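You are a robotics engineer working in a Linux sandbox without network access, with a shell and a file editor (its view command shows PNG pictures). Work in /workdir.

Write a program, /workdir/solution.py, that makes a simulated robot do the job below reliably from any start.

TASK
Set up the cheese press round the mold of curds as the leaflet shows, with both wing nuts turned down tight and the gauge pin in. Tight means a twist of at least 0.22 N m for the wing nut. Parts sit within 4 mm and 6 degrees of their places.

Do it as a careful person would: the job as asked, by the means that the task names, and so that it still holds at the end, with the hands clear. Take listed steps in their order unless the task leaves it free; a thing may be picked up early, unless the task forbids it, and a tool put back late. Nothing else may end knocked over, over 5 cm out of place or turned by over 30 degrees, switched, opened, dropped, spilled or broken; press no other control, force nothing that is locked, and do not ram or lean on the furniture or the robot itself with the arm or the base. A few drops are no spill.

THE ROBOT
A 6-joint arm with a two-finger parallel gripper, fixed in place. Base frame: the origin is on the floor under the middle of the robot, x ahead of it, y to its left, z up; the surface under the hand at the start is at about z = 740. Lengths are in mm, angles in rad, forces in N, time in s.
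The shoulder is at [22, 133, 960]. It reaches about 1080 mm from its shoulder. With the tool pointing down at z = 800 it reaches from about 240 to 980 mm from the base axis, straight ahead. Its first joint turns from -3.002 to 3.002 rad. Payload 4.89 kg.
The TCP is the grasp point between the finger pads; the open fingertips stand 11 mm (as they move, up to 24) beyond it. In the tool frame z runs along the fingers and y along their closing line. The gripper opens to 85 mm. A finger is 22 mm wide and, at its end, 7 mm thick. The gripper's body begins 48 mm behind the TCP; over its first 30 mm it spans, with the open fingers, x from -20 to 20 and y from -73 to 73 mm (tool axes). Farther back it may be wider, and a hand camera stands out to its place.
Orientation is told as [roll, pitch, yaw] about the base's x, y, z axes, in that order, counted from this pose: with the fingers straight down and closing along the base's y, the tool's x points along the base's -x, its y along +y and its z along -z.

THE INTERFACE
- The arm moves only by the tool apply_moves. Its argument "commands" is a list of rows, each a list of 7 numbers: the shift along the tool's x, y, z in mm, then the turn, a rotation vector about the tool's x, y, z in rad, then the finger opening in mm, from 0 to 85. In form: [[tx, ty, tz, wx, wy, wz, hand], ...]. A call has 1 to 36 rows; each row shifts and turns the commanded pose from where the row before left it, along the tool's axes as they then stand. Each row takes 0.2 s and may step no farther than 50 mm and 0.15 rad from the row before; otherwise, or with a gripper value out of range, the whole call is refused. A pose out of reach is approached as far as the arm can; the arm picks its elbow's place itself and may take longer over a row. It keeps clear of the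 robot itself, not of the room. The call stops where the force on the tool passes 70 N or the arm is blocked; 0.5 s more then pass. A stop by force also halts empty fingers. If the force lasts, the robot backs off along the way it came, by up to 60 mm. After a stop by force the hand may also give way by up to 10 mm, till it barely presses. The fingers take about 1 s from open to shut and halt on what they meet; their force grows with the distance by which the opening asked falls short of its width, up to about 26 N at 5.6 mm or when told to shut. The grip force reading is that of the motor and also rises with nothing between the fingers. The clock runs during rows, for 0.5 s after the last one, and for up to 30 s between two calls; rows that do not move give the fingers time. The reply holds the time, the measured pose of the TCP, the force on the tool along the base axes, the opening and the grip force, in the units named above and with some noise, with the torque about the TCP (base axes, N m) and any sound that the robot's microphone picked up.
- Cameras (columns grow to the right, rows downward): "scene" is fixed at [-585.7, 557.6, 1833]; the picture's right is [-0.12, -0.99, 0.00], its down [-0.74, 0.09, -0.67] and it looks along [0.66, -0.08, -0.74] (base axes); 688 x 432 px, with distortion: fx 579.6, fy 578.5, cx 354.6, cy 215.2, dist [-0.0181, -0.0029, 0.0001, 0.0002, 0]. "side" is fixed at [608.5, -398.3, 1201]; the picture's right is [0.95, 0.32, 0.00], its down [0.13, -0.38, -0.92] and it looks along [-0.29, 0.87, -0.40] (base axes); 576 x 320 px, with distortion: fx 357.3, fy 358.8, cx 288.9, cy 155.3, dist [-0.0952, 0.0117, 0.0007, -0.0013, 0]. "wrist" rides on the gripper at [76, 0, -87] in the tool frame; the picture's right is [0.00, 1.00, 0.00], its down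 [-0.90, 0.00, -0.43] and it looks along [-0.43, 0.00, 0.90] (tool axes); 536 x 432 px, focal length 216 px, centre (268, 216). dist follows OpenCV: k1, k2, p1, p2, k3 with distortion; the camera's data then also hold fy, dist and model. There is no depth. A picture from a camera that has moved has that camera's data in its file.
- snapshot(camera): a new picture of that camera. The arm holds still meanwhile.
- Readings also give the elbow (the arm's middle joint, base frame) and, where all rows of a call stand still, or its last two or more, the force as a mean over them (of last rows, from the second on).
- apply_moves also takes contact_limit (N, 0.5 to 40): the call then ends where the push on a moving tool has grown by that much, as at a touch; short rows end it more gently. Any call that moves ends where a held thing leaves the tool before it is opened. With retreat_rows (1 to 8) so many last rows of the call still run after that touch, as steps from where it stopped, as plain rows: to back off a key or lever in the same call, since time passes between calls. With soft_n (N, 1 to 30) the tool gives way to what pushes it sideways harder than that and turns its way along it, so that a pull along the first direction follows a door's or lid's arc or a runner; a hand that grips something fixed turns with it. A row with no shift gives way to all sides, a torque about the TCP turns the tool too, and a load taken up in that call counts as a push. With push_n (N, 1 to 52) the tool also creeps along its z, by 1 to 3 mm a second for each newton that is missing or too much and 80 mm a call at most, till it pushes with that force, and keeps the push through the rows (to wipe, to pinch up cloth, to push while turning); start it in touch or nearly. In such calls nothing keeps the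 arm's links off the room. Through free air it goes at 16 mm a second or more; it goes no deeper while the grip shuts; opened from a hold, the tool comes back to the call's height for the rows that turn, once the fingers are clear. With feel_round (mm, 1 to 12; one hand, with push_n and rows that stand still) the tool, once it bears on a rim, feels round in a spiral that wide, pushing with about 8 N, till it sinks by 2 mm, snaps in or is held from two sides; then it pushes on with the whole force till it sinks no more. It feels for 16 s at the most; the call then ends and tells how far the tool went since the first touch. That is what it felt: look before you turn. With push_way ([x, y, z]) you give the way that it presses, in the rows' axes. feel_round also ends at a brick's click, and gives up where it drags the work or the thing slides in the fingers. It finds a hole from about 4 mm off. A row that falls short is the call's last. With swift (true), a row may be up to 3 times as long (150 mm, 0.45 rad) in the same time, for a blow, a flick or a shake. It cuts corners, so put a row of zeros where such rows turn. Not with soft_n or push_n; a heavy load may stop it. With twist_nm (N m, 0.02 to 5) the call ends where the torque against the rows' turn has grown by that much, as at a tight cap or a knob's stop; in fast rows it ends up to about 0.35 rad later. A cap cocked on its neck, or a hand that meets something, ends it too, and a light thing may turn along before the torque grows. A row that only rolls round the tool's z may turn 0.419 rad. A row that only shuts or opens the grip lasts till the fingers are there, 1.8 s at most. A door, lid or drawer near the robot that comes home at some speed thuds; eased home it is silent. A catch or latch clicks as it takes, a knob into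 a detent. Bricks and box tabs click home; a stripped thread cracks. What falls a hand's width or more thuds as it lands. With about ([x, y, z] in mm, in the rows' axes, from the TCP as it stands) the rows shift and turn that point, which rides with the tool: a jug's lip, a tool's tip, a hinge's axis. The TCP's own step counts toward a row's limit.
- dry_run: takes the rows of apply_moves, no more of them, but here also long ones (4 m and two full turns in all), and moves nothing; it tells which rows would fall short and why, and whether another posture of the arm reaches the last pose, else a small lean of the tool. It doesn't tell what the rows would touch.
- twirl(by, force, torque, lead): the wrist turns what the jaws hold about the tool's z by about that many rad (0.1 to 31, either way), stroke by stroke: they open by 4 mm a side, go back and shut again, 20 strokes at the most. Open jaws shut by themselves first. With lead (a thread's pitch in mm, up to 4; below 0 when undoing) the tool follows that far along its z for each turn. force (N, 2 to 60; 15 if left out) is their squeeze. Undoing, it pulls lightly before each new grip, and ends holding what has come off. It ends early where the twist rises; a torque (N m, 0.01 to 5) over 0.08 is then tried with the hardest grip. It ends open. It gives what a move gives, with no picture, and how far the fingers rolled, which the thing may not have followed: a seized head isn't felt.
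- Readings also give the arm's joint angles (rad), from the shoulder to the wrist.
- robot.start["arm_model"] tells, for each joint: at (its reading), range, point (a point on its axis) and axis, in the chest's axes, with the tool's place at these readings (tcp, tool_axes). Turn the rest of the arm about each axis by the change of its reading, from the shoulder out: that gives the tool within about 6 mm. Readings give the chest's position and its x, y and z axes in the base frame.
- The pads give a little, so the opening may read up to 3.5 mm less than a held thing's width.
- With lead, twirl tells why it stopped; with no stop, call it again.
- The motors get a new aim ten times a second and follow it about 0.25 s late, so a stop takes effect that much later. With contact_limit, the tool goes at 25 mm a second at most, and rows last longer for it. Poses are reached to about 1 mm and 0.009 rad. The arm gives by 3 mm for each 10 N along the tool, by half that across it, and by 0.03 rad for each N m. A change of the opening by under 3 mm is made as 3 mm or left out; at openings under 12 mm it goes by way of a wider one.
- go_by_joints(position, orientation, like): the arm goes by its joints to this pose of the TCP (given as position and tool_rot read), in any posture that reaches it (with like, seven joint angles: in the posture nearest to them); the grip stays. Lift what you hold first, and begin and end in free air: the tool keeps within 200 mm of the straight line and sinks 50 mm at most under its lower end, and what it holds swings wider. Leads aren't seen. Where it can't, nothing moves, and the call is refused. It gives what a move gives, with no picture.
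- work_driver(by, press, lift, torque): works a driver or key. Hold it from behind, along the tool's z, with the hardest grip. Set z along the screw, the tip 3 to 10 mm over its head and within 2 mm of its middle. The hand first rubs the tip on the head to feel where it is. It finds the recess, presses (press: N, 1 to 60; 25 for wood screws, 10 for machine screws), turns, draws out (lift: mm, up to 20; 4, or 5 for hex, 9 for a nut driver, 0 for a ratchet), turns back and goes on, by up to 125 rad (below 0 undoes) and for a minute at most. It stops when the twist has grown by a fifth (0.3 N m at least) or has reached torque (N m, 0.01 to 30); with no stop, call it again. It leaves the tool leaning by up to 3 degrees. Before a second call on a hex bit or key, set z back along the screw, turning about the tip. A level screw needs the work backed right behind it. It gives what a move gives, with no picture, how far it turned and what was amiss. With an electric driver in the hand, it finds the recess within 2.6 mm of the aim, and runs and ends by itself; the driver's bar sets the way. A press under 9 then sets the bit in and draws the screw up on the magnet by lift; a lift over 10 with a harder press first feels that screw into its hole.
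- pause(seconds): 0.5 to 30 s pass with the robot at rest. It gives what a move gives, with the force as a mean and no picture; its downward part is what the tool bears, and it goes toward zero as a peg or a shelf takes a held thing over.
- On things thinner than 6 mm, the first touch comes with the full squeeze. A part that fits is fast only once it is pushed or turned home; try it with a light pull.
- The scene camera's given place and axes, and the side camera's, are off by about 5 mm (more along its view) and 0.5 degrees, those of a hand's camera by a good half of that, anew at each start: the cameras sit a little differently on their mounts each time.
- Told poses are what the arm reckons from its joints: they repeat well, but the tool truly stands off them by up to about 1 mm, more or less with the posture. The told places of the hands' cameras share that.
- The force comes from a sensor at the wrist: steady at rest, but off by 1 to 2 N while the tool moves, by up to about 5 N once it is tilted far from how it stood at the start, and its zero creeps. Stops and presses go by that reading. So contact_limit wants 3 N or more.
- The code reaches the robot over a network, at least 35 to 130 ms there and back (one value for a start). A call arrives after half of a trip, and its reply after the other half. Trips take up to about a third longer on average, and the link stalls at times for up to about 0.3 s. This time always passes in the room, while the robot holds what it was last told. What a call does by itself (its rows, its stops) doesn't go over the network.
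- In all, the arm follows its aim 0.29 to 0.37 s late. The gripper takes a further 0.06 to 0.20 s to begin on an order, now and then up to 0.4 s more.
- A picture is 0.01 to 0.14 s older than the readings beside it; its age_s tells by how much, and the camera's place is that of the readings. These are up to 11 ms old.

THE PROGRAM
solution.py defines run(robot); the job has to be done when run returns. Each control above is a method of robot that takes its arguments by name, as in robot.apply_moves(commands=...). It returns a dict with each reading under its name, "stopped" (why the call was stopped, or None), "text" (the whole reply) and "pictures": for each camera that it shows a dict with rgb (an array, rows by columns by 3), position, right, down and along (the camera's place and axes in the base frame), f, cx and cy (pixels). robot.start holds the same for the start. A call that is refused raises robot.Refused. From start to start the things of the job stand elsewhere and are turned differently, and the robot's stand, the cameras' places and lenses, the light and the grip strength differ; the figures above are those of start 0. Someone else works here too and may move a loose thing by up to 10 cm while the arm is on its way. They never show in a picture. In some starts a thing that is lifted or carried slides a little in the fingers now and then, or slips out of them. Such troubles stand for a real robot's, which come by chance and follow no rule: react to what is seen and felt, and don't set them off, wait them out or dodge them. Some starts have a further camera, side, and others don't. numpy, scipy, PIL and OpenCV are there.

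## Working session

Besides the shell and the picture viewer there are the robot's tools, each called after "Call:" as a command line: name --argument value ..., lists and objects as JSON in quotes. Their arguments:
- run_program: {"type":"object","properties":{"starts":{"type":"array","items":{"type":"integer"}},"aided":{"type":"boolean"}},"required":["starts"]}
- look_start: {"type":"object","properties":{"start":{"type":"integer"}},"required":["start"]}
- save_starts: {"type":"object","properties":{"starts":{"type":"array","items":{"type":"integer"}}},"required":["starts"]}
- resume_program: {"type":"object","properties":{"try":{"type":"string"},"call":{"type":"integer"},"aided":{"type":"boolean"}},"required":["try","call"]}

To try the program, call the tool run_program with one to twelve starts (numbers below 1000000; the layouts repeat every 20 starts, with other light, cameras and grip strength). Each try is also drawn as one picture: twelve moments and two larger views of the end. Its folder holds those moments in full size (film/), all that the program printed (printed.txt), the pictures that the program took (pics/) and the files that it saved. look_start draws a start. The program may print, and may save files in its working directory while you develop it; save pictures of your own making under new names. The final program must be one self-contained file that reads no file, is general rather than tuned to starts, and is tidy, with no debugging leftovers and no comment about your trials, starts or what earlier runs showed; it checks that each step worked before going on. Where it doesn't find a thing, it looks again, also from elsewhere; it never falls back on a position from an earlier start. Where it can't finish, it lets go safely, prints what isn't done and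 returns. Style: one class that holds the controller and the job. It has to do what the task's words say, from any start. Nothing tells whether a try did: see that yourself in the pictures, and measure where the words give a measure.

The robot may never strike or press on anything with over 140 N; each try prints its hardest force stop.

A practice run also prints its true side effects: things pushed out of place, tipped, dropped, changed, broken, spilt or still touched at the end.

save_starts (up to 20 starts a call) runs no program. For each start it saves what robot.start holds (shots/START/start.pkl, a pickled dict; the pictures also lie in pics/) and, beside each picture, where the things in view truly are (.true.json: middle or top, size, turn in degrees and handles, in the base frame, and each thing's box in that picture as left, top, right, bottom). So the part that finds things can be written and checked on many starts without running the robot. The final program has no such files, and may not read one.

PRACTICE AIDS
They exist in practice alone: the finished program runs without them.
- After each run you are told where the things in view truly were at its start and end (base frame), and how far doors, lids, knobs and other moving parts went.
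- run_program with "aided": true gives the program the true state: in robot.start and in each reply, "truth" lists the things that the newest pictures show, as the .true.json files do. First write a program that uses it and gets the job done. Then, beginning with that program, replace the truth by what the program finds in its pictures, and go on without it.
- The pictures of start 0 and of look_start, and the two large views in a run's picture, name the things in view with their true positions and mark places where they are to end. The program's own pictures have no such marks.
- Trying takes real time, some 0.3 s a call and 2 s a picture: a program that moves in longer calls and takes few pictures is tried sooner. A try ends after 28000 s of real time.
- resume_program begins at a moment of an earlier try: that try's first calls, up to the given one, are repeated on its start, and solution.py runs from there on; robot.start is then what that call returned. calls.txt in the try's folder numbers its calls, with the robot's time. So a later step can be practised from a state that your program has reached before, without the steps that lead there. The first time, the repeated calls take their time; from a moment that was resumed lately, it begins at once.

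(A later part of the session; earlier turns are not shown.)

```bash
cd /workdir && cat src/1_geometry.py src/2_parts.py
```

```text
"""Sets up a cheese press round a mold of curds, step by step as its leaflet shows.

Every part is known by its shape and found by fitting that shape to the edges in the hand
camera's pictures. Lengths are in mm, angles in rad, and poses are 4 x 4 matrices.
"""
from collections import Counter
from contextlib import suppress
from functools import lru_cache
from itertools import islice, product
from types import SimpleNamespace

import cv2
import numpy as np
from scipy.spatial import cKDTree
from scipy.spatial.transform import Rotation

X, Y, Z = np.eye(3)
DOWN = np.diag([-1.0, 1.0, -1.0])       # the tool's axes at zero roll, pitch and yaw
Setback = RuntimeError                  # raised where a step has gone wrong and may be tried anew


# ---------------------------------------------------------------------------- geometry

def unit(vector):
    vector = np.asarray(vector, float)
    return vector / (np.sqrt(np.einsum("...i,...i", vector, vector))[..., None] + 1e-12)


def turn(vector):
    """The rotation matrix of a rotation vector."""
    return cv2.Rodrigues(np.asarray(vector, float))[0]


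def rotvec(matrix):
    return Rotation.from_matrix(matrix[:3, :3]).as_rotvec()


def pose(place=(0, 0, 0), axes=np.eye(3)):
    matrix = np.eye(4)
    matrix[:3, :3], matrix[:3, 3] = axes, place
    return matrix


def inverse(frame):
    return pose(-frame[:3, :3].T @ frame[:3, 3], frame[:3, :3].T)


def carry(frame, points):
    """Points given in a frame, in that frame's parent."""
    return np.asarray(points, float) @ frame[:3, :3].T + frame[:3, 3]


def shifted(frame, by):
    return pose(frame[:3, 3] + by, frame[:3, :3])


def heading(vector):
    return np.arctan2(vector[1], vector[0])


def bearing(angle):
    """The level direction at this angle from x."""
    return np.array([np.cos(angle), np.sin(angle), 0.0])


def angle_between(a, b):
    return np.arccos(np.clip(unit(a) @ unit(b), -1, 1))


def swing(a, b):
    """The smallest rotation that takes direction a to direction b."""
    axis = np.cross(a, b)
    if np.linalg.norm(axis) < 1e-9:
        axis = np.cross(a, unit([0.6, 0.7, 0.1]))
    return turn(unit(axis) * angle_between(a, b))


def flat_distance(a, b):
    return np.hypot(a[0] - b[0], a[1] - b[1])


def facing_away(frame):
    """A level pose, turned round if need be so that its y points away from the robot."""
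    return frame @ pose(axes=turn(np.pi * (frame[:2, 1] @ frame[:2, 3] < 0) * Z))


def levelled(frame):
    """The nearest pose whose z is upright or upside down."""
    return pose(frame[:3, 3], swing(frame[:3, 2], np.copysign(1, frame[2, 2]) * Z) @ frame[:3, :3])


def tube(inner, outer, low, high, x=0.0):
    """An upright tube, or with inner = 0 a cylinder."""
    return SimpleNamespace(inner=inner, outer=outer, low=low, high=high, x=x, planes=None,
                           middle=np.array([x, 0, (low + high) / 2]), radius=np.hypot(outer, (high - low) / 2))


def prism(polygon, low, high, axes=np.eye(3)):
    """A convex polygon (corners anticlockwise) drawn out along the third of the axes."""
    corners = np.array(polygon, float)
    sides = np.roll(corners, -1, axis=0) - corners
    normals = unit(np.c_[sides[:, 1], -sides[:, 0], np.zeros(len(sides))])
    reach = np.r_[(normals[:, :2] * corners).sum(1), high, -low]
    return SimpleNamespace(corners=corners, low=low, high=high, axes=axes, reach=reach[:, None],
                           planes=np.r_[normals, [Z, -Z]] @ axes.T, middle=axes @ (*corners.mean(0), (low + high) / 2),
                           radius=np.hypot(np.linalg.norm(corners - corners.mean(0), axis=1).max(), (high - low) / 2))


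def box(x, y, z, chamfer=0.0):
    (x0, x1), (y0, y1), c = sorted(x), sorted(y), chamfer
    corners = [(x0 + c, y0), (x1 - c, y0), (x1, y0 + c), (x1, y1 - c),
               (x1 - c, y1), (x0 + c, y1), (x0, y1 - c), (x0, y0 + c)]
    return prism(corners if c else corners[::2], *sorted(z))


def pierced(solid, points, sight, skin=0.25):
    """Which of the lines from the points along their sights pass through a solid; both are 3 x n."""
    if solid.planes is not None:
        rate = solid.planes @ sight
        cut = (solid.reach - skin - solid.planes @ points) / rate
        return np.where(rate < 0, cut, 0).max(0) < np.where(rate > 0, cut, 1).min(0)
    ends = ((np.array([[solid.low + skin], [solid.high - skin]]) - points[2]) / sight[2]).clip(0, 1)
    enter, leave, start, step = ends.min(0), ends.max(0), points[:2] - solid.middle[:2, None], sight[:2]
    nearest = (-(start * step).sum(0) / (step * step).sum(0)).clip(enter, leave)
    near, a, b = (np.hypot(*(start + t * step)) for t in (nearest, enter, leave))
    return (enter < leave) & (near < solid.outer - skin) & (np.maximum(a, b) > solid.inner + skin)


def hidden(blockers, points, eye):
    """Which of the points are hidden from the eye by blockers, each of them (solids, pose)."""
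    rays, covered = unit(points - eye), np.zeros(len(points), bool)
    for solids, frame in blockers:
        own_eye = (eye - frame[:3, 3]) @ frame[:3, :3]
        for solid in solids:
            way = frame[:3, :3] @ (solid.middle - own_eye)
            room = way @ way - solid.radius ** 2
            near = np.flatnonzero(~covered & (rays @ way > (np.sqrt(room) if room > 0 else -np.inf)))
            if len(near):
                ends = frame[:3, :3].T @ (points[near] - frame[:3, 3]).T
                covered[near] = pierced(solid, ends, own_eye[:, None] - ends + 1e-9)
    return covered


def distance_to(solids, points):
    """About how far each point lies outside the solids; below zero inside them."""
    nearest = np.full(len(points), np.inf)
    for solid in solids:
        if solid.planes is None:
            radius = np.hypot(points[:, 0] - solid.x, points[:, 1])
            gaps = [radius - solid.outer, solid.inner - radius if solid.inner else -radius - 99,
                    points[:, 2] - solid.high, solid.low - points[:, 2]]
        else:
            gaps = solid.planes @ points.T - solid.reach
        nearest = np.minimum(nearest, np.max(gaps, axis=0))
    return nearest


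def circle(radius, z, step, x=0.0):
    """Points on a level circle, each followed by its tangent."""
    angles = np.linspace(0, 2 * np.pi, max(12, int(2 * np.pi * radius / step)), endpoint=False)
    c, s, zero = np.cos(angles), np.sin(angles), np.zeros(len(angles))
    return np.c_[x + radius * c, radius * s, z + zero, -s, c, zero]


def line(a, b, step):
    """Points on a straight edge, each followed by its tangent."""
    a, b = np.asarray(a, float), np.asarray(b, float)
    count = max(1, round(np.linalg.norm(b - a) / step))
    along = (np.arange(count)[:, None] + 0.5) / count
    return np.c_[a + along * (b - a), np.tile(unit(b - a), (count, 1))]


def rims(solid, step, levels=None):
    """The edges round a solid's two end faces, or round its cuts at other levels."""
    levels = (solid.low, solid.high) if levels is None else levels
    if solid.planes is None:
        return np.vstack([circle(r, z, step, solid.x)
                          for r in (solid.inner, solid.outer) if r for z in levels])
    return np.vstack([line(solid.axes @ (*a, z), solid.axes @ (*b, z), step) for z in levels
                      for a, b in zip(solid.corners, np.roll(solid.corners, -1, axis=0))])


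def skin_points(solids, step):
    """Points spread over the solids' sides and tops."""
    points = []
    for solid in solids:
        levels = np.linspace(solid.low, solid.high, 2 + int((solid.high - solid.low) / step))
        points.append(rims(solid, step, levels)[:, :3])
        if solid.planes is not None or not solid.inner:
            rim = rims(solid, 2 * step, [solid.high])[:, :3]
            middle = rim.mean(0)
            rings = np.linalg.norm(rim - middle, axis=1).min() // (2 * step) + 1
            points += [middle + (rim - middle) * k / rings for k in np.arange(rings)]
    return np.vstack(points)


def shape(solids, step, marks=(), edges=None):
    """A part: its solids, and the edges that show on it, with round marks (radius, z, x)."""
    edges = [rims(solid, step) for solid in solids] if edges is None else edges
    edges = np.vstack(edges + [circle(r, z, min(step, 2.0) if r < 10 else step, x) for r, z, x in marks])
    edges = edges[distance_to(solids, edges[:, :3]) > -0.2]
    skin = skin_points(solids, 5.0)
    return SimpleNamespace(solids=solids, edges=edges, step=step, skin=skin,
                           radius=np.linalg.norm(skin, axis=1).max())


# ---------------------------------------------------------------------------- the parts and the hand

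ROD_X, ROD_TOP, BOARD = 95.0, 176.0, 26.0     # the base's origin is the middle of its top face
MAT = 12.0                                    # the mat's thickness
PITCH, HUB = 1.25, 16.6                       # of a nut's thread, and the width of its hub
RUN = 5 * 2 * np.pi                           # about how far a nut turns from its rod's tip to its seat
TIGHT, PEAK = 0.8, 1.3                        # N m; the collar's friction takes up much of the twist
STIFFNESS = 11.0                              # N m per rad, of the hand against a seated nut
SHOULDER = 31.0                               # how far under a rod's tip its thread ends

STEPS = [   # part, its place along the base, its height over the board, how far it is lowered in, its guide
    SimpleNamespace(kind=kind, x=x, height=height, drop=drop, guide=guide)
    for kind, places, height, drop, guide in [
        ("dish", [0], 11.7, 3, "base"),
        ("mold", [0], 37, 3, "dish"),
        ("follower", [0], 58.7, 25, "mold"),
        ("pusher", [0], 73, 19, "follower"),
        ("press bar", [0], 100, 84, "rod"),
        ("seat", [ROD_X, -ROD_X], 112, 68, "rod"),
        ("spring", [ROD_X, -ROD_X], 132, 60, "rod"),
        ("top bar", [0], 154, 28, "rod"),
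        ("collar", [ROD_X, -ROD_X], 164, 16, "rod"),
        ("nut", [ROD_X, -ROD_X], 182.5, 4, "rod"),
        ("pin", [0], 180, 52, "top bar")]
    for x in places]


def wing(side):
    corners = [(7.5, -7.7), (17, -4.5), (21, 3), (19.7, 9.8), (15.7, 10.3), (7.5, 1.0)]
    return prism(corners, -1.5, 1.5, np.c_[side * X, Z, -side * Y])


PARTS = {
    "base": shape([box((-130, 130), (-75, 75), (-BOARD, 0), 9), tube(66.3, 71.7, 0, 3)]
                  + [tube(0, 4, 0, ROD_TOP - 1, x) for x in (-ROD_X, ROD_X)], 5.0,
                  [(r, z, x) for x in (-ROD_X, ROD_X) for r, z in ((8, 2), (3, ROD_TOP))]),
    "dish": shape([tube(62, 65, -11, 11), tube(0, 63, -11, -8), tube(46, 49, -9, -5)], 4.0),
    "mold": shape([tube(42, 45, -32.5, 32.5), tube(0, 42, -32.5, 7)], 3.0),
    "follower": shape([tube(0, 40.8, -14.5, -6.5), tube(0, 12.5, -6.5, 14)], 2.5),
    "pusher": shape([tube(0, 27, -18, 18.5)], 2.5),
    "press bar": shape([box((-115, 115), (-17, 17), (-8, 8))], 4.0, [(4.6, 8, x) for x in (-ROD_X, ROD_X)]),
    "seat": shape([tube(4.8, 12.7, -3.2, 3.2)], 1.5),
    "spring": shape([tube(6.2, 8.5, -15, 15)], 1.5, [(8.5, z, 0) for z in range(-12, 13, 3)]),
    "top bar": shape([box((-115, 115), (-14, 14), (-6, 6))], 4.0, [(4.6, 6, -ROD_X), (5.5, 6, 0), (4.6, 6, ROD_X)]),
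    "collar": shape([tube(4.8, 10.6, -3.3, 3.3)], 1.5),
    "nut": shape([tube(4, 8.3, -10.5, 1.5), wing(1), wing(-1)], 1.5),
    "pin": shape([tube(0, 4.2, -73, -5), tube(0, 9, -5, 5.5)], 2.0, [(7.3, 7, 0)]),
    "stand": shape([tube(5.5, 16.5, -7, 7)], 2.0),
    "rod": shape([tube(0, 4, -60, -1)], 1.5, [(3, 0, 0)]),
    "mat": shape([box((-420, 420), (-160, 160), (-MAT, 0), 12)], 12.0),
    "leaflet": shape([box((-250, 250), (0, 6), (0, 300))], 20.0),
}


def fingertip(opening):
    """How far the fingertips stand beyond the TCP at this opening."""
    return np.sqrt(57.1 ** 2 - (opening / 2 - 5) ** 2) - 32.2


@lru_cache(maxsize=None)
def hand(opening):
    """The solids of the hand in the tool frame, and points on those that may come near a top."""
    tip, half = fingertip(opening), opening / 2
    solids = [box((38, 99), (-14, 14), (-124, -82)), box((-54, -28), (-16, 16), (-117, -80)),
              tube(0, 40, -200, -97), box((-20, 20), (-43, 43), (-98, -48))]
    for side in (1, -1):
        solids += [box((-11, 11), (side * half, side * (half + 7)), (tip - 38, tip)),
                   box((-8, 8), (side * (half + 5), side * (half + 14)), (tip - 38, tip - 9)),
                   box((-19, 19), (side * half, side * (half + 33)), (-50, tip - 36)),
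                   box((-19, 19), (side * 10, side * max(66, half + 33)), (-92, -48))]
    return SimpleNamespace(solids=solids, skin=np.vstack([rims(solid, 3.0) for solid in solids])[:, :3])


def open_pads():
    """The open finger pads, with the edges of them that the hand camera sees."""
    solids, edges = [], []
    for side in (1, -1):
        near, far, back, tip = side * 42.65, side * 49.3, -26.2, 10.3
        solids.append(box((-11, 11), (near, far), (back, tip)))
        path = [(-11, near, -12), (-11, near, tip), (11, near, tip), (11, far, tip),
                (11, far, back), (11, near, back), (11, near, tip)]
        edges += [line(a, b, 1.3) for a, b in zip(path, path[1:])]
    return shape(solids, 1.3, edges=edges)


def pinch(centre, closing, approach, width, depth, least=0.3, direct=True):
    """A way to take a part: the fingertips go so deep, and at least so deep, past the middle of the contacts.

    Only a direct pinch leaves the part free to be put in its place.
    """
    return SimpleNamespace(frame=pose(centre, np.c_[np.cross(closing, approach), closing, approach]),
                           width=width, depth=depth, least=least, direct=direct)


def across(z, width, depth):
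    """The pinches across a round part."""
    return [pinch(z * Z, way, -Z, width, depth) for way in ROUND]


def endways(z, width, approach):
    """The pinches of a part's two ends."""
    return [pinch(z * Z, side * Z, approach, width, 6, -3, False) for side in (1, -1)]


PADS = open_pads()
PLAIN_SPRING = shape(PARTS["spring"].solids, 1.5)     # without the coils, which from close by suggest a slant
ROUND = [bearing(angle) for angle in np.radians(np.arange(0, 360, 15))]
PINCHES = {
    "dish": [pinch(63.5 * side * way + 4 * Z, way, -Z, 4, 6) for way in ROUND for side in (1, -1)],
    "mold": [pinch(43.5 * side * way + 22 * Z, way, -Z, 4, 10) for way in ROUND for side in (1, -1)],
    "follower": across(5, 25, 8),
    "pusher": across(10, 54, 8),
    "press bar": [pinch(x * X, side * Y, -Z, 34, 6) for x in (0, 12, -12, 24, -24) for side in (1, -1)],
    "seat": across(0, 25.6, 6) + endways(0, 8, X),
    "spring": across(4, 17, 7) + endways(0, 32, X),
    "top bar": [pinch(x * X, side * Y, -Z, 28, 5) for x in (0, 12, -12, 24, -24) for side in (1, -1)],
    "collar": across(0, 21.6, 6) + endways(0, 8, X),
    "nut": ([pinch(3.5 * Z, side * X, -Z, 42, 6) for side in (1, -1)] + endways(-2.5, 15, Y)
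            + [pinch(-4.5 * Z, side * Y, -Z, HUB, 5, -1, False) for side in (1, -1)]),
    "pin": across(0, 18, 6),
}
LARGE = ("dish", "mold", "follower", "press bar", "top bar", "pusher")
SMALL = ("seat", "spring", "collar", "nut", "pin")
BARS = ("press bar", "top bar")
RINGS = ("seat", "collar")
REVERSIBLE = RINGS + ("spring",)


def make_thing(kind, frame):
    """A part at a pose. Once it is in place it gets its step; the rest is a nut's progress."""
    return SimpleNamespace(kind=kind, part=PARTS[kind], pose=frame, step=None, turned=0.0, stiff=False, tight=False)


def resting(height, tilt=0, step=360, span=360, rolls=(0,)):
    """Poses of a part whose middle is so high over a top, with its axis tilted by so many degrees."""
    return [pose(height * Z, turn(yaw * Z) @ turn(np.radians(tilt) * X) @ turn(np.radians(roll) * Z))
            for yaw in np.radians(np.arange(0, span, step)) for roll in rolls]


RESTING = {     # how each part may lie about; the first pose is the upright one
    "mat": resting(MAT),
    "base": resting(BOARD),
    "dish": resting(11),
    "mold": resting(32.5),
    "follower": resting(14.5) + resting(12, 14, 45),
    "pusher": resting(19) + resting(15, 21, 45),
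    "press bar": resting(8),
    "top bar": resting(6),
    "pin": resting(73) + resting(9, 86, 6),
    "seat": resting(4) + resting(12.5, 48, 30) + resting(13, 90, 22.5, 180),
    "collar": resting(4) + resting(11, 48, 30) + resting(11, 90, 22.5, 180),
    "spring": resting(16) + resting(14, 68, 30),
    "nut": (resting(10.5, 0, 15, 180) + resting(8.5, 90, 15, rolls=(0, 18, -18)) + resting(9.5, 90, 30, rolls=(40, -40))
            + resting(8, 128, 15) + resting(10.5, 180, 15, 180)),
}
TELLTALE = {"mat": 0, "base": 1, "dish": 11, "mold": 32.5, "follower": -6.5, "pusher": 18.5,
            "press bar": 8, "top bar": 6, "pin": 6}       # the level of the edges that give a part away
```

```bash
cd /workdir && cat src/3_vision.py src/4_arm.py
```

```text
# ---------------------------------------------------------------------------- vision

FREE = (30, 30, 30, 1, 1, 1)              # slacks for fitting: any pose nearby,
LEVEL = (30, 30, 0.01, 1e-5, 1e-5, 1)     # one that keeps its height and lean,
LYING = (30, 30, 0.3, 0.3, 1e-5, 1)       # or one that may also roll about the first axis


def find_edges(rgb):
    """Places, normals' angles and weights of a picture's sharp edges; soft shadows are left out."""
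    fine, wide = cv2.GaussianBlur(rgb, (0, 0), 0.6), cv2.GaussianBlur(rgb, (0, 0), 2.5)
    gx, gy, wx, wy = (cv2.Scharr(im, -1, dx, 1 - dx, scale=1 / 32) for im in (fine, wide) for dx in (1, 0))
    xx, yy, xy = (gx * gx).mean(2), (gy * gy).mean(2), (gx * gy).mean(2)
    angle = 0.5 * np.arctan2(2 * xy, xx - yy)
    size = np.sqrt(0.5 * (xx + yy + np.hypot(xx - yy, 2 * xy)))
    c, s = np.cos(angle), np.sin(angle)
    slope = np.sqrt(((wx * c[..., None] + wy * s[..., None]) ** 2).mean(2))
    rows, cols = np.indices(size.shape, np.float32)
    ahead, behind = (cv2.remap(size, cols + k * c, rows + k * s, cv2.INTER_CUBIC) for k in (1, -1))
    floor = np.percentile(size[:250], 25)
    strength = (size - slope - 0.5 * floor) / (wide.mean(2) + 25)
    keep = (size >= ahead) & (size > behind) & (strength > 0.005)
    offset = 0.5 * (ahead - behind)[keep] / (2 * size - ahead - behind)[keep]
    places = np.c_[cols[keep] + offset * c[keep], rows[keep] + offset * s[keep]]
    return places, angle[keep], np.clip(strength[keep] / 0.025, 0, 1)


def make_view(picture, camera, blockers=()):
    """A picture made ready for fitting; blockers are (solids, pose) of things in the way."""
    rgb = np.asarray(picture["rgb"], np.float32)
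    places, angles, weights = find_edges(rgb)
    doubled = np.c_[np.cos(2 * angles), np.sin(2 * angles)]
    field = np.zeros((*rgb.shape[:2], 2), np.float32)
    cols, rows = np.clip(places.round().astype(int), 0, (rgb.shape[1] - 1, rgb.shape[0] - 1)).T
    field[rows, cols] = doubled * weights[:, None]
    return SimpleNamespace(
        rgb=cv2.GaussianBlur(rgb, (0, 0), 0.8), camera=camera, blockers=list(blockers), picture=picture,
        focal=np.array([picture["f"], picture.get("fy", picture["f"])]), dist=picture.get("dist"),
        centre=np.array([picture["cx"], picture["cy"]]) - 0.5, size=np.array(rgb.shape[1::-1]),
        places=places, doubled=doubled, weights=weights, field=field, blurred={},
        tree=cKDTree(np.c_[places, 2.0 * doubled]))


def behind(view, blockers, keep=2):
    """The same view with other things in the way; the first two, the hand and its load, stay."""
    return SimpleNamespace(**{**vars(view), "blockers": view.blockers[:keep] + blockers})


def told_camera(picture):
    return pose(picture["position"], np.c_[picture["right"], picture["down"], picture["along"]])


def project(view, points):
    """Pixels of points in the base frame; far outside the picture for those behind the camera."""
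    local = (points - view.camera[:3, 3]) @ view.camera[:3, :3]
    flat = local[..., :2] / np.maximum(local[..., 2:], 1e-3)
    if view.dist is not None:
        r2 = np.minimum((flat * flat).sum(-1, keepdims=True), 1.5)
        flat = flat * (1 + view.dist[0] * r2 + view.dist[1] * r2 * r2)
    return flat * view.focal + view.centre


def in_picture(view, pixels, margin=3):
    inside = (pixels > margin) & (pixels < view.size - 1 - margin)
    return inside[..., 0] & inside[..., 1]


def visible(view, points):
    """Which points lie in the picture with no known thing before them."""
    seen = in_picture(view, project(view, points))
    seen[seen] = ~hidden(view.blockers, points[seen], view.camera[:3, 3])
    return seen


def look_up(image, pixels):
    """The image's values at the nearest pixels."""
    cols = np.clip(pixels[..., 0] + 0.5, 0, image.shape[1] - 1).astype(np.intp)
    rows = np.clip(pixels[..., 1] + 0.5, 0, image.shape[0] - 1).astype(np.intp)
    return image[rows, cols]


def edge_field(view, blur):
    """Near edges, a vector of up to unit length at twice the angle of their normal."""
    if blur not in view.blurred:
        field = cv2.GaussianBlur(view.field, (0, 0), blur) * np.float32(2.6 * blur)
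        view.blurred[blur] = field / np.maximum(1, np.linalg.norm(field, axis=2, keepdims=True))
    return view.blurred[blur]


def outline(part, frame, view):
    """The part's edges that this view should show: points, pixels and normals in the picture."""
    eye = carry(inverse(frame), view.camera[:3, 3])
    edges = [part.edges]
    for solid in part.solids:
        if solid.planes is None and solid.high - solid.low > 5:
            ratio = solid.outer / flat_distance(eye, (solid.x, 0))
            for side in (1, -1) if ratio < 0.9 else ():
                angle = heading(eye - solid.x * X) + side * np.arccos(ratio)
                foot = solid.x * X + solid.outer * bearing(angle)
                edges.append(line(foot + solid.low * Z, foot + solid.high * Z, part.step))
    edges = np.vstack(edges)
    edges = edges[~hidden([(part.solids, np.eye(4))], edges[:, :3], eye)]
    points = carry(frame, edges[:, :3])
    pixels = project(view, points)
    along = project(view, points + 0.1 * edges[:, 3:] @ frame[:3, :3].T) - pixels
    length = np.linalg.norm(along, axis=1) * np.linalg.norm(points - view.camera[:3, 3], axis=1)
    keep = visible(view, points) & (length > 0.03 * view.focal[0])
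    return points[keep], pixels[keep], unit(along[keep, ::-1] * (-1, 1))


def double_angle(normals):
    return np.c_[normals[:, 0] ** 2 - normals[:, 1] ** 2, 2 * normals[:, 0] * normals[:, 1]]


def match(view, pixels, normals, reach):
    """For each point of an outline, how far off the nearest like edge is and how well it agrees."""
    doubled = double_angle(normals)
    _, index = view.tree.query(np.c_[pixels, 2.0 * doubled])
    offset = view.places[index] - pixels
    across = (offset * normals).sum(1)
    aside = np.maximum((offset * offset).sum(1) - across ** 2 - 0.6, 0)
    parallel = np.clip((view.doubled[index] * doubled).sum(1), 0, 1) ** 2
    return across, view.weights[index] * parallel * np.exp(-0.5 * (across ** 2 + 0.5 * aside) / reach ** 2)


def agreement(part, frame, views, reach=0.8):
    """The share of the part's outline that the pictures show, from 0 to 1."""
    found = [match(view, *outline(part, frame, view)[1:], reach)[1] for view in views]
    found = np.concatenate(found)
    return found.sum() / (len(found) + 8)


def equations(view, frame, points, normals, reach):
    """Weighted rates of an outline's pixels by its part's shift and turn, and how far they are off."""
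    pixels = project(view, points)
    across, weight = match(view, pixels, normals, reach)
    rate = 10 * np.stack([((project(view, points + 0.1 * step) - pixels) * normals).sum(1)
                          for step in np.eye(3)], axis=1)
    root = np.sqrt(weight)
    return np.c_[rate, np.cross(points - frame[:3, 3], rate)] * root[:, None], across * root


def nudged(frame, step):
    return pose(frame[:3, 3] + step[:3], turn(step[3:]) @ frame[:3, :3])


def fit(part, frame, views, slack=FREE, axes=np.eye(3), reaches=(2.5, 1.7, 1.2, 0.9, 0.7)):
    """Moves a pose until the part's outline lies on the edges.

    slack tells how far the pose may well be off, along and about the given axes.
    """
    spread = np.kron(np.eye(2), axes)
    stiffness = spread @ np.diag(1 / np.square(slack)) @ spread.T
    first = frame
    for reach in reaches:
        outlines, seen_at = [(view, *outline(part, frame, view)) for view in views], frame
        for _ in range(2):
            normal = stiffness + np.diag([0.02, 0.02, 0.02, 4, 4, 4])
            pull = stiffness @ np.r_[first[:3, 3] - frame[:3, 3], rotvec(first @ inverse(frame))]
            for view, points, _, normals in outlines:
                rate, off = equations(view, frame, carry(frame @ inverse(seen_at), points), normals, reach)
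                normal, pull = normal + rate.T @ rate, pull + rate.T @ off
            frame = nudged(frame, np.linalg.solve(normal, pull))
    return frame


def sweep(part, frame, views, shifts, blur, count=60):
    """A rough agreement of the part with the pictures, for each of many shifts of its pose."""
    total, weight = np.zeros(len(shifts)), 0.0
    for view in views:
        points, _, normals = outline(part, frame, view)
        if len(points) >= 8:
            pick = np.linspace(0, len(points) - 1, min(count, len(points))).astype(int)
            field = look_up(edge_field(view, blur), project(view, points[pick] + shifts[:, None]))
            total += (field * double_angle(normals[pick])).sum(2).mean(1) * len(points)
            weight += len(points)
    return total / (weight + 8)


def grid(reach, step):
    """Level shifts within a circle."""
    x, y = np.mgrid[-(reach // step):reach // step + 1, -(reach // step):reach // step + 1] * step
    inside = np.hypot(x, y) <= reach
    return np.c_[x[inside], y[inside], np.zeros(inside.sum())]


def chart(middle, half, step=2.0):
    """The cells of a level map: its middle's pose and its half lengths along that pose's x and y."""
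    y, x = np.mgrid[-half[1]:half[1] + 1:step, -half[0]:half[0] + 1:step]
    return SimpleNamespace(cells=carry(middle, np.dstack([x, y, 0 * x])), axes=middle[:3, :3], step=step)


def mapped(views, area, z, measure):
    """The mean of what measure(view, cells) tells of a map's cells at heights z; near views count more."""
    cells = area.cells * (1, 1, 0) + np.multiply.outer(z, Z)
    total, count = 0.0, 0.1
    for view in views:
        weight = (250 / np.linalg.norm(cells - view.camera[:3, 3], axis=2)) ** 2
        weight *= visible(view, cells.reshape(-1, 3)).reshape(weight.shape)
        total, count = total + weight * measure(view, cells), count + weight
    return total / count


def edge_directions(view, cells):
    """The edges at a map's cells, as complex numbers at twice the angle of their normals on the map."""
    pixels = project(view, cells)
    field = look_up(edge_field(view, 1.2), pixels) @ (1, 1j)
    normals = np.dstack([np.cos(np.angle(field) / 2), np.sin(np.angle(field) / 2)])
    dy, dx = ((rate * normals).sum(2) for rate in np.gradient(pixels, axis=(0, 1)))
    return abs(field) * np.exp(2j * np.arctan2(dy, dx))


def stripes(view, cells):
    """How plainly the picture is finely striped at a map's cells."""
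    grey = np.log(view.rgb.mean(2) + 20)
    light, dark = (cv2.morphologyEx(grey, way, np.ones((7, 7))) for way in (cv2.MORPH_CLOSE, cv2.MORPH_OPEN))
    return look_up(light - dark, project(view, cells)).clip(0, 0.6)


def oddness(view, cells):
    """How far the colour at each of a map's cells differs from that on all four sides of it."""
    colour = np.log(look_up(view.rgb, project(view, cells)) + 20)
    around = cv2.blur(colour, (4, 4))
    return np.min([np.linalg.norm(colour - np.roll(around, by, axis), axis=2)
                   for by in (10, -10) for axis in (0, 1)], axis=0).clip(0, 0.7)


def peaks(score, apart, count):
    """Rows and columns of the highest peaks that lie so many cells apart."""
    tops = np.argwhere(score >= cv2.dilate(score, np.ones((2 * apart + 1,) * 2)))
    return sorted(map(tuple, tops), key=lambda top: -score[top])[:count]


def likely_matches(field, area, points, weights, yaws, count):
    """The level poses at which a pattern of points suits a map best; weights(yaw) are the points' own."""
    half, scores = int(np.linalg.norm(points, axis=1).max() / area.step) + 2, []
    layers = [cv2.GaussianBlur(part(field).astype(np.float32), (0, 0), 1.0) for part in (np.real, np.imag)]
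    for yaw in yaws:
        cols, rows = (points @ turn(yaw * Z).T / area.step + half + 0.5).astype(int).T[:2]
        kernel = np.zeros((2 * half + 1, 2 * half + 1), np.complex64)
        np.add.at(kernel, (rows, cols), weights(yaw))
        scores.append(sum(cv2.filter2D(layer, -1, part(kernel).copy(), borderType=cv2.BORDER_CONSTANT)
                          for layer, part in zip(layers, (np.real, np.imag))))
    best = np.argmax(scores, axis=0)
    return [pose(area.cells[top] * (1, 1, 0), turn(yaws[best[top]] * Z) @ area.axes)
            for top in peaks(np.max(scores, axis=0), 8, count)]


def likely_poses(kind, views, area, floor, count=3):
    """Upright poses on a floor at which a large part's telltale edges seem to show."""
    part, z = PARTS[kind], floor + RESTING[kind][0][2, 3]
    edges = part.edges[abs(part.edges[:, 2] - TELLTALE[kind]) < 2.5]
    normals = -double_angle(edges[:, 3:]) @ (1, 1j)
    yaws = [0.0] if part.solids[0].planes is None else np.arange(0, np.pi, min(0.05, 6 / part.radius))
    field = mapped(views, area, z + TELLTALE[kind], edge_directions)
    return [shifted(frame, z * Z) for frame in likely_matches(
        field, area, edges[:, :3], lambda yaw: normals * np.exp(2j * yaw), yaws, count)]


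def lying_spring(views, place):
    """Where a spring may lie near a place on a floor: its coils make a striped patch."""
    area, points = chart(pose(place), (32, 32), 1.0), chart(pose(), (13, 21), 0.5).cells.reshape(-1, 3)
    inside = (abs(points) < (9, 16.5, 1)).all(1)
    field = mapped(views, area, place[2] + 8.5, stripes)
    frame = likely_matches(field, area, points, lambda _: inside - inside.mean(), np.arange(0, np.pi, 0.05), 1)[0]
    return shifted(frame, place[2] * Z) @ resting(8.5, 90)[0]


def likely_places(views, area, z):
    """Small spots that stand out from what is round them; those in a quiet neighbourhood come first."""
    odd = mapped(views, area, z, oddness)
    spot, around = (cv2.GaussianBlur(odd, (0, 0), size / area.step) for size in (6, 25))
    tops = [top for top in peaks(spot - around, 4, 30) if spot[top] > around[top] + 0.07]
    return [area.cells[top] * (1, 1, 0) + z[top] * Z for top in sorted(tops, key=lambda top: 2 * around[top] - spot[top])]


def evidence(part, frame, views):
    """By how much, in mm a view, the outline that shows outweighs that which is missing."""
    found = np.concatenate([match(view, *outline(part, frame, view)[1:], 0.8)[1] for view in views])
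    return (found - 0.3).sum() * part.step / len(views)


def cross_evidence(part, frame, views):
    """The evidence apart from each view's main direction; a straight edge of something else gives none."""
    total = 0.0
    for view in views:
        _, pixels, normals = outline(part, frame, view)
        found, doubled = match(view, pixels, normals, 0.8)[1], double_angle(normals)
        total += (found - 0.3)[doubled @ unit(found @ doubled) < 0.5].sum()
    return total * part.step / len(views)


def is_red(frame, views):
    """Whether a bar is red rather than of plain wood."""
    points = carry(frame, np.linspace(-80 * X, 80 * X, 8))
    red, green, _ = sum(look_up(view.rgb, project(view, points[visible(view, points)])).sum(0) for view in views)
    return red > 1.55 * green


def best_pose(part, guesses, views, shifts):
    """The pose that suits the views best, starting from guesses that may be off by the shifts."""
    rough = []
    for guess in guesses:
        scores = sweep(part, guess, views, shifts, 1.3, 50)
        rough.append((scores.max(), shifted(guess, shifts[scores.argmax()])))
    rough[1:] = sorted(rough[1:], key=lambda item: -item[0])[:1 + min(3, len(rough) // 8)]
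    fits = [fit(part, frame, views, (10, 10, 3, 0.3, 0.3, 1)) for _, frame in rough]
    return max(fits, key=lambda frame: evidence(part, frame, views))


def correct(views, change):
    for view in views:
        view.camera = view.camera @ change


def calibrate_roughly(views):
    """Shifts the views' camera to where the open finger pads look as they do."""
    shifts = np.vstack([grid(12, 1.0) + z * Z for z in np.arange(-21, 22, 1.5)])
    scores = sum(sweep(PADS, view.tool, [behind(view, [], 0)], -shifts @ view.camera[:3, :3].T, 1.3) for view in views)
    correct(views, pose(shifts[scores.argmax()]))


def calibrate(views, thing):
    """Fits the views' camera to the open finger pads and to a level thing of known height.

    That thing's place is fitted along with it.
    """
    for reach in np.repeat((4, 3, 2, 1.4, 1, 0.7), 3):
        normal, pull = np.diag([0.02, 0.02, 0.02, 100, 100, 100, 0.02, 0.02, 1e6, 1e12, 1e12, 100]), np.zeros(12)
        for view in views:
            for seen_in, part, frame, weight, loose in ((view, thing.part, thing.pose, 1, 1),
                                                        (behind(view, [], 0), PADS, view.tool, 4, 0)):
                points, _, normals = outline(part, frame, seen_in)
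                rate, off = equations(view, frame, points, normals, reach)
                axes, lever = view.camera[:3, :3], frame[:3, 3] - view.camera[:3, 3]
                row = np.c_[-rate[:, :3] @ axes, -(rate[:, 3:] + np.cross(lever, rate[:, :3])) @ axes, loose * rate]
                normal, pull = normal + weight * row.T @ row, pull + weight * row.T @ off
        step = np.linalg.solve(normal, pull)
        correct(views, nudged(np.eye(4), step[:6]))
        thing.pose = nudged(thing.pose, step[6:])
# ---------------------------------------------------------------------------- the arm

SMALLEST = np.r_[1, 1, 1, np.radians([0.5, 0.5, 0.5])]      # the arm's smallest shifts and turns
STANDOFF = 40.0     # from this far the hand has a last look at what it is about to take
HOVER = 26.0        # and from this high above it at the place where that is to go


def arm_pose(arm, joints):
    """The tool's pose at these joint angles, with a point on each joint's axis and the axes."""
    frame, points, axes = arm.chest, [], []
    for point, axis, change in zip(arm.points, arm.axes, joints - arm.at):
        points.append(carry(frame, point))
        axes.append(frame[:3, :3] @ axis)
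        rotation = turn(axis * change)
        frame = frame @ pose(point - rotation @ point, rotation)
    return frame @ arm.tool, np.array(points), np.array(axes)


def arm_joints(arm, tool, near):
    """Joint angles close to the given ones that bring the tool to a pose, or None."""
    joints = np.array(near, float)
    for _ in range(30):
        reached, points, axes = arm_pose(arm, joints)
        rotation = cv2.Rodrigues(tool[:3, :3] @ reached[:3, :3].T)[0].ravel()
        miss = np.r_[(tool[:3, 3] - reached[:3, 3]) / 400, rotation]
        if abs(miss).max() < 1e-3:
            return joints
        rates = np.c_[np.cross(axes, reached[:3, 3] - points) / 400, axes].T
        step = np.linalg.solve(rates.T @ rates + 1e-4 * np.eye(6), rates.T @ miss)
        joints += step / max(1, abs(step).max() / 0.4)
    return None


def arm_balls(arm, joints):
    """Middles and radii of balls that cover the forearm and the wrist."""
    _, points, axes = arm_pose(arm, joints)
    links = [(points[2], points[3] - 120 * axes[2], 42), (points[3] + 160 * axes[3], points[4], 46),
             (points[4], points[5] - 100 * axes[5], 46), (points[5] - 140 * axes[5], points[5], 46)]
    along = np.linspace(0, 1, 9)[:, None]
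    return (np.vstack([a + along * (b - a) for a, b, _ in links]),
            np.repeat([radius for _, _, radius in links], len(along)))


def tool_axes(yaw, pitch=0.0, roll=0.0):
    return turn(yaw * Z) @ turn(pitch * Y) @ turn(roll * X) @ DOWN


def poses_between(start, goal, step=40.0, long_way=False):
    """Poses along a straight move, in steps that one row may take."""
    lean = rotvec(swing(start[:3, 2], goal[:3, 2]))
    twist = rotvec((turn(lean) @ start[:3, :3]).T @ goal[:3, :3])[2]
    twist -= 2 * np.pi * np.sign(twist) * long_way
    shift = goal[:3, 3] - start[:3, 3]
    count = int(np.ceil(max(np.linalg.norm(shift) / step, np.hypot(np.linalg.norm(lean), twist) / 0.14, 1)))
    return [pose(start[:3, 3] + t * shift, turn(t * lean) @ start[:3, :3] @ turn(t * twist * Z))
            for t in np.arange(1, count + 1) / count]
```

```bash
cd /workdir && cat src/5_control.py
```

```text
# ---------------------------------------------------------------------------- the controller and the job

class CheesePress:
    """Drives the robot through the leaflet's steps."""

    def __init__(self, robot):
        self.robot, self.reading = robot, robot.start
        model = robot.start["arm_model"]
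        self.turning = [i for i, axis in enumerate(model["axis"]) if any(axis)]
        at, limits, points, axes = (np.array(model[key], float)[self.turning]
                                    for key in ("at", "range", "point", "axis"))
        self.arm = SimpleNamespace(
            at=at, limits=limits, points=points, axes=unit(axes),
            chest=pose(robot.start["chest position"], np.transpose(robot.start["chest axes"])),
            tool=pose(model["tcp"], Rotation.from_matrix(np.transpose(model["tool_axes"])).as_matrix()))
        self.opening = 85.0             # as last asked for
        self.table = 740.0              # the height of the table's top
        self.base = self.mat = None
        self.things = []                # all that is known to stand about
        self.held = self.grip = None    # the thing in the fingers, and its pose in the tool frame
        self.width = 0.0                # the opening that was read on taking it
        self.failed = []                # tool poses of grasps that didn't work
        self.vantages = [(0, 0), (70, 70), (70, -70)]
        self.mount = inverse(self.tool()) @ told_camera(robot.start["pictures"]["wrist"])
        self.mount_error = np.eye(4)

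    # ------------------------------------------------------------------------ moving

    def tool(self):
        roll, pitch, yaw = self.reading["tool_rot"]
        return pose(self.reading["position"], tool_axes(yaw, pitch, roll))

    def joints(self):
        return np.array(self.reading["joint angles"], float)[self.turning]

    def force(self):
        return np.array(self.reading.get("mean force", self.reading["ft_force"]))

    def send(self, poses, rest=0, **options):
        """Runs through poses, then stands still for some rows; tells why the call stopped, if it did."""
        rows, last = [], self.tool()
        for target in poses:
            step = inverse(last) @ target
            rows.append(np.r_[step[:3, 3], rotvec(step), self.opening].round(6).tolist())
            last = target
        rows += [[0.0] * 6 + [float(self.opening)]] * rest
        for first in range(0, len(rows), 36):
            self.reading = self.robot.apply_moves(commands=rows[first:first + 36], **options)
            stop = self.reading["stopped"] or next((key for key in self.reading if "out of reach" in key), None)
            if stop:
                return stop
        return None

    def follow(self, poses):
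        """Runs through poses in free air and comes to rest."""
        stop = self.send(poses, rest=1)
        if stop:
            raise Setback(stop)

    def glide(self, goal, step=40.0, **options):
        """A straight move."""
        return self.send(poses_between(self.tool(), goal, step), **options)

    def shift(self, by, step=40.0, **options):
        return self.glide(shifted(self.tool(), by), step, **options)

    def align(self, goal):
        """A short straight move that ends as near its goal as the arm's smallest steps allow."""
        self.follow(poses_between(self.tool(), goal))
        miss = np.r_[goal[:3, 3] - self.tool()[:3, 3], rotvec(goal @ inverse(self.tool()))]
        steps = np.round(0.9 * miss / SMALLEST)
        if steps.any():
            self.glide(nudged(self.tool(), steps * SMALLEST))

    def feel(self, by, step=1.0, limit=4.0):
        """A slow move that ends at a touch; tells whether it did."""
        return bool(self.shift(by, step, contact_limit=limit))

    def roll(self, angle, lead=0.0, step=0.4, **options):
        """Lets the fingers move, then rolls the tool about its z, following a thread of this lead."""
        return self.send([self.tool() @ pose(lead * part / (2 * np.pi) * Z, turn(part * Z))
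                          for part in np.linspace(0, angle, 2 + int(abs(angle) / step))], **options)

    def set_fingers(self, opening):
        self.opening = float(np.clip(opening, 0, 85))
        self.send([], rest=1)

    def holding(self):
        return self.reading["grip_width"] > self.opening + 1.5

    # ------------------------------------------------------------------------ keeping clear

    def obstacles(self, *ignore):
        """Points on all the things that the arm has to keep off."""
        return np.vstack([[(0, 0, -1e4)]] + [
            carry(thing.pose, thing.part.skin) for thing in self.others(self.held, *ignore)])

    def others(self, *ignore):
        return [thing for thing in self.things if not any(thing is other for other in ignore)]

    def mat_edge(self):
        """Points just under the mat's upper edge."""
        return carry(self.mat.pose, rims(self.mat.part.solids[0], 3.0, [-1.0])[:, :3])

    def floor(self, points):
        """The height of the board, the mat or the table under each point."""
        height = np.full(len(points), self.table)
        for thing in (self.mat, self.base):
            local = carry(inverse(thing.pose), points) * (1, 1, 0) - 5 * Z
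            height[distance_to(thing.part.solids[:1], local) < 1.0] = thing.pose[2, 3]
        return height

    def headroom(self, tool, opening):
        """How far the hand is above the floor under it."""
        points = carry(tool, hand(round(opening)).skin)
        return (points[:, 2] - self.floor(points)).min()

    def clearance(self, tool, opening, points, grip=None):
        """The narrowest gap between the points and the hand, with its load if a grip is given."""
        near = carry(inverse(tool), points[np.linalg.norm(points - tool[:3, 3], axis=1) < 210])
        gaps = distance_to(hand(round(opening)).solids, near)
        if grip is not None:
            gaps = np.minimum(gaps, distance_to(self.held.part.solids, carry(inverse(grip), near)))
        return gaps.min(initial=60.0)

    def arm_is_free(self, joints, points, margin=12.0):
        """Whether joint angles are within their limits and keep the arm's links off everything."""
        if not self.within_limits(joints):
            return False
        middles, radii = arm_balls(self.arm, joints)
        lowest = (middles[:, 2] - radii).min() - margin
        high = points[points[:, 2] > lowest]
        return lowest > self.table + MAT and not (len(high) and (cKDTree(high).query(middles)[0] < radii + margin).any())

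    def within_limits(self, joints, margin=0.02):
        """Also keeps the wrist from lining up, and the elbow from folding it into the robot's body."""
        return joints is not None and bool(
            ((joints > self.arm.limits[:, 0] + margin) & (joints < self.arm.limits[:, 1] - margin)).all()
            and abs(np.sin(joints[4])) > 0.25 and joints[2] < 2.72 - 2 * margin)

    def posture(self, tool):
        """The joint angles for a pose, elbow up as at the start, or None where it is out of reach."""
        joints = self.arm.at.copy()
        start = arm_pose(self.arm, joints)[0]
        joints[0] += heading(tool[:3, 3]) - heading(start[:3, 3])
        start = arm_pose(self.arm, joints)[0]
        level = pose(tool[:3, 3], swing(start[:3, 2], tool[:3, 2]) @ start[:3, :3])
        for stage in poses_between(start, level, 300)[2::3] + [level]:
            joints = arm_joints(self.arm, stage, joints)
            if joints is None:
                return None
        joints[5] = (joints[5] + rotvec(inverse(level) @ tool)[2] + np.pi) % (2 * np.pi) - np.pi
        return joints if self.within_limits(joints, 0.1) else None

    def way_up(self, end, height, slant):
        """Poses from one end of a way up to a height; at the end of the arm's reach they slant toward the robot."""
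        rise = self.table + height - end[2, 3]
        if rise <= 0:
            return [end]
        knee, top = [end], shifted(end, rise * Z)
        if slant and self.posture(top) is None:
            if rise > 30 and self.posture(shifted(end, 45 * Z)) is not None:
                knee.append(shifted(end, 30 * Z))
            top = shifted(top, -slant * rise * bearing(heading(end[:3, 3])))
        return knee + poses_between(knee[-1], top) + [top]

    def way_to(self, goal):
        """Poses of a free way to a goal: up, across and down."""
        start, points = self.tool(), self.obstacles()
        openings = {round(self.reading["grip_width"])} | (set() if self.held else {round(self.opening)})

        def gap(tool):
            return min(self.clearance(tool, opening, points, self.grip) for opening in openings)

        def free(way, margin):
            joints = self.joints()
            for before, tool in zip([start] + way, way):
                joints = arm_joints(self.arm, tool, joints)
                upright = min(flat_distance(tool[:3, 3], end[:3, 3]) for end in (start, goal)) < 1
                if (not self.arm_is_free(joints, points, 6.0) or gap(tool) < (least if upright else margin)
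                        or gap(shifted(tool, (before - tool)[:3, 3] / 2)) < least):
                    return False
            return True

        least = min(5.0, gap(start) - 1.5, gap(goal) - 1.5)
        for (margin, slant), height in product(((16, 0), (16, 0.7), (16, 0.3), (8, 0.3), (8, 0.7)),
                                               (125, 190, 260, 310, 370)):
            up, down = self.way_up(start, height, slant), self.way_up(goal, height, slant)[::-1]
            for long_way in (False, True):
                way = up[1:] + poses_between(up[-1], down[0], long_way=long_way) + down[1:]
                if free(way, margin):
                    return way
        return None

    def travel(self, goal):
        """Goes through free air to a pose and comes to rest there."""
        way = self.way_to(goal)
        if way is None:
            raise Setback("no free way for the arm")
        self.follow(way)

    # ------------------------------------------------------------------------ looking

    def snap(self, camera="wrist"):
        return self.robot.snapshot(camera=camera)["pictures"][camera]

    def view(self, picture=None):
        """A calibrated view of the hand camera, with the tool's pose at that moment."""
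        picture = self.snap() if picture is None else picture
        told = told_camera(picture)
        tool = told @ inverse(self.mount)
        load = (self.held.part.solids, tool @ self.grip) if self.held else ([], tool)
        view = make_view(picture, told @ self.mount_error,
                         [(hand(round(self.reading["grip_width"])).solids[3:], tool), load])
        view.tool = tool
        return view

    def among(self, views, place, *ignore):
        """The views with the known things around a place in the way."""
        near = [(thing.part.solids, thing.pose) for thing in self.others(self.held, *ignore) + [self.mat]
                if flat_distance(thing.pose[:3, 3], place) < thing.part.radius + 110]
        return [behind(view, near) for view in views]

    def look_at(self, place, spots=((70, 0), (-5, 65), (-5, -65)), lowest=105):
        """Views of a place from above; each spot is where it is to lie along the tool's x and y."""
        if not self.held:
            self.opening = 85.0
        views, points = [], self.obstacles()
        for spot in spots:
            for lift, swerve in product((0, 40, 85, 145), (0, 0.7, -0.7, 1.5, -1.5, 2.3, -2.3)):
                axes = tool_axes(heading(self.base.pose[:3, 1]) + swerve)
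                tool = pose(place + (lowest + lift) * Z - axes @ (*spot, 0), axes)
                if (self.clearance(tool, 85, points, self.grip) > 18
                        and self.arm_is_free(self.posture(tool), points) and self.way_to(tool)):
                    self.travel(tool)
                    views.append(self.view())
                    break
        return views
```

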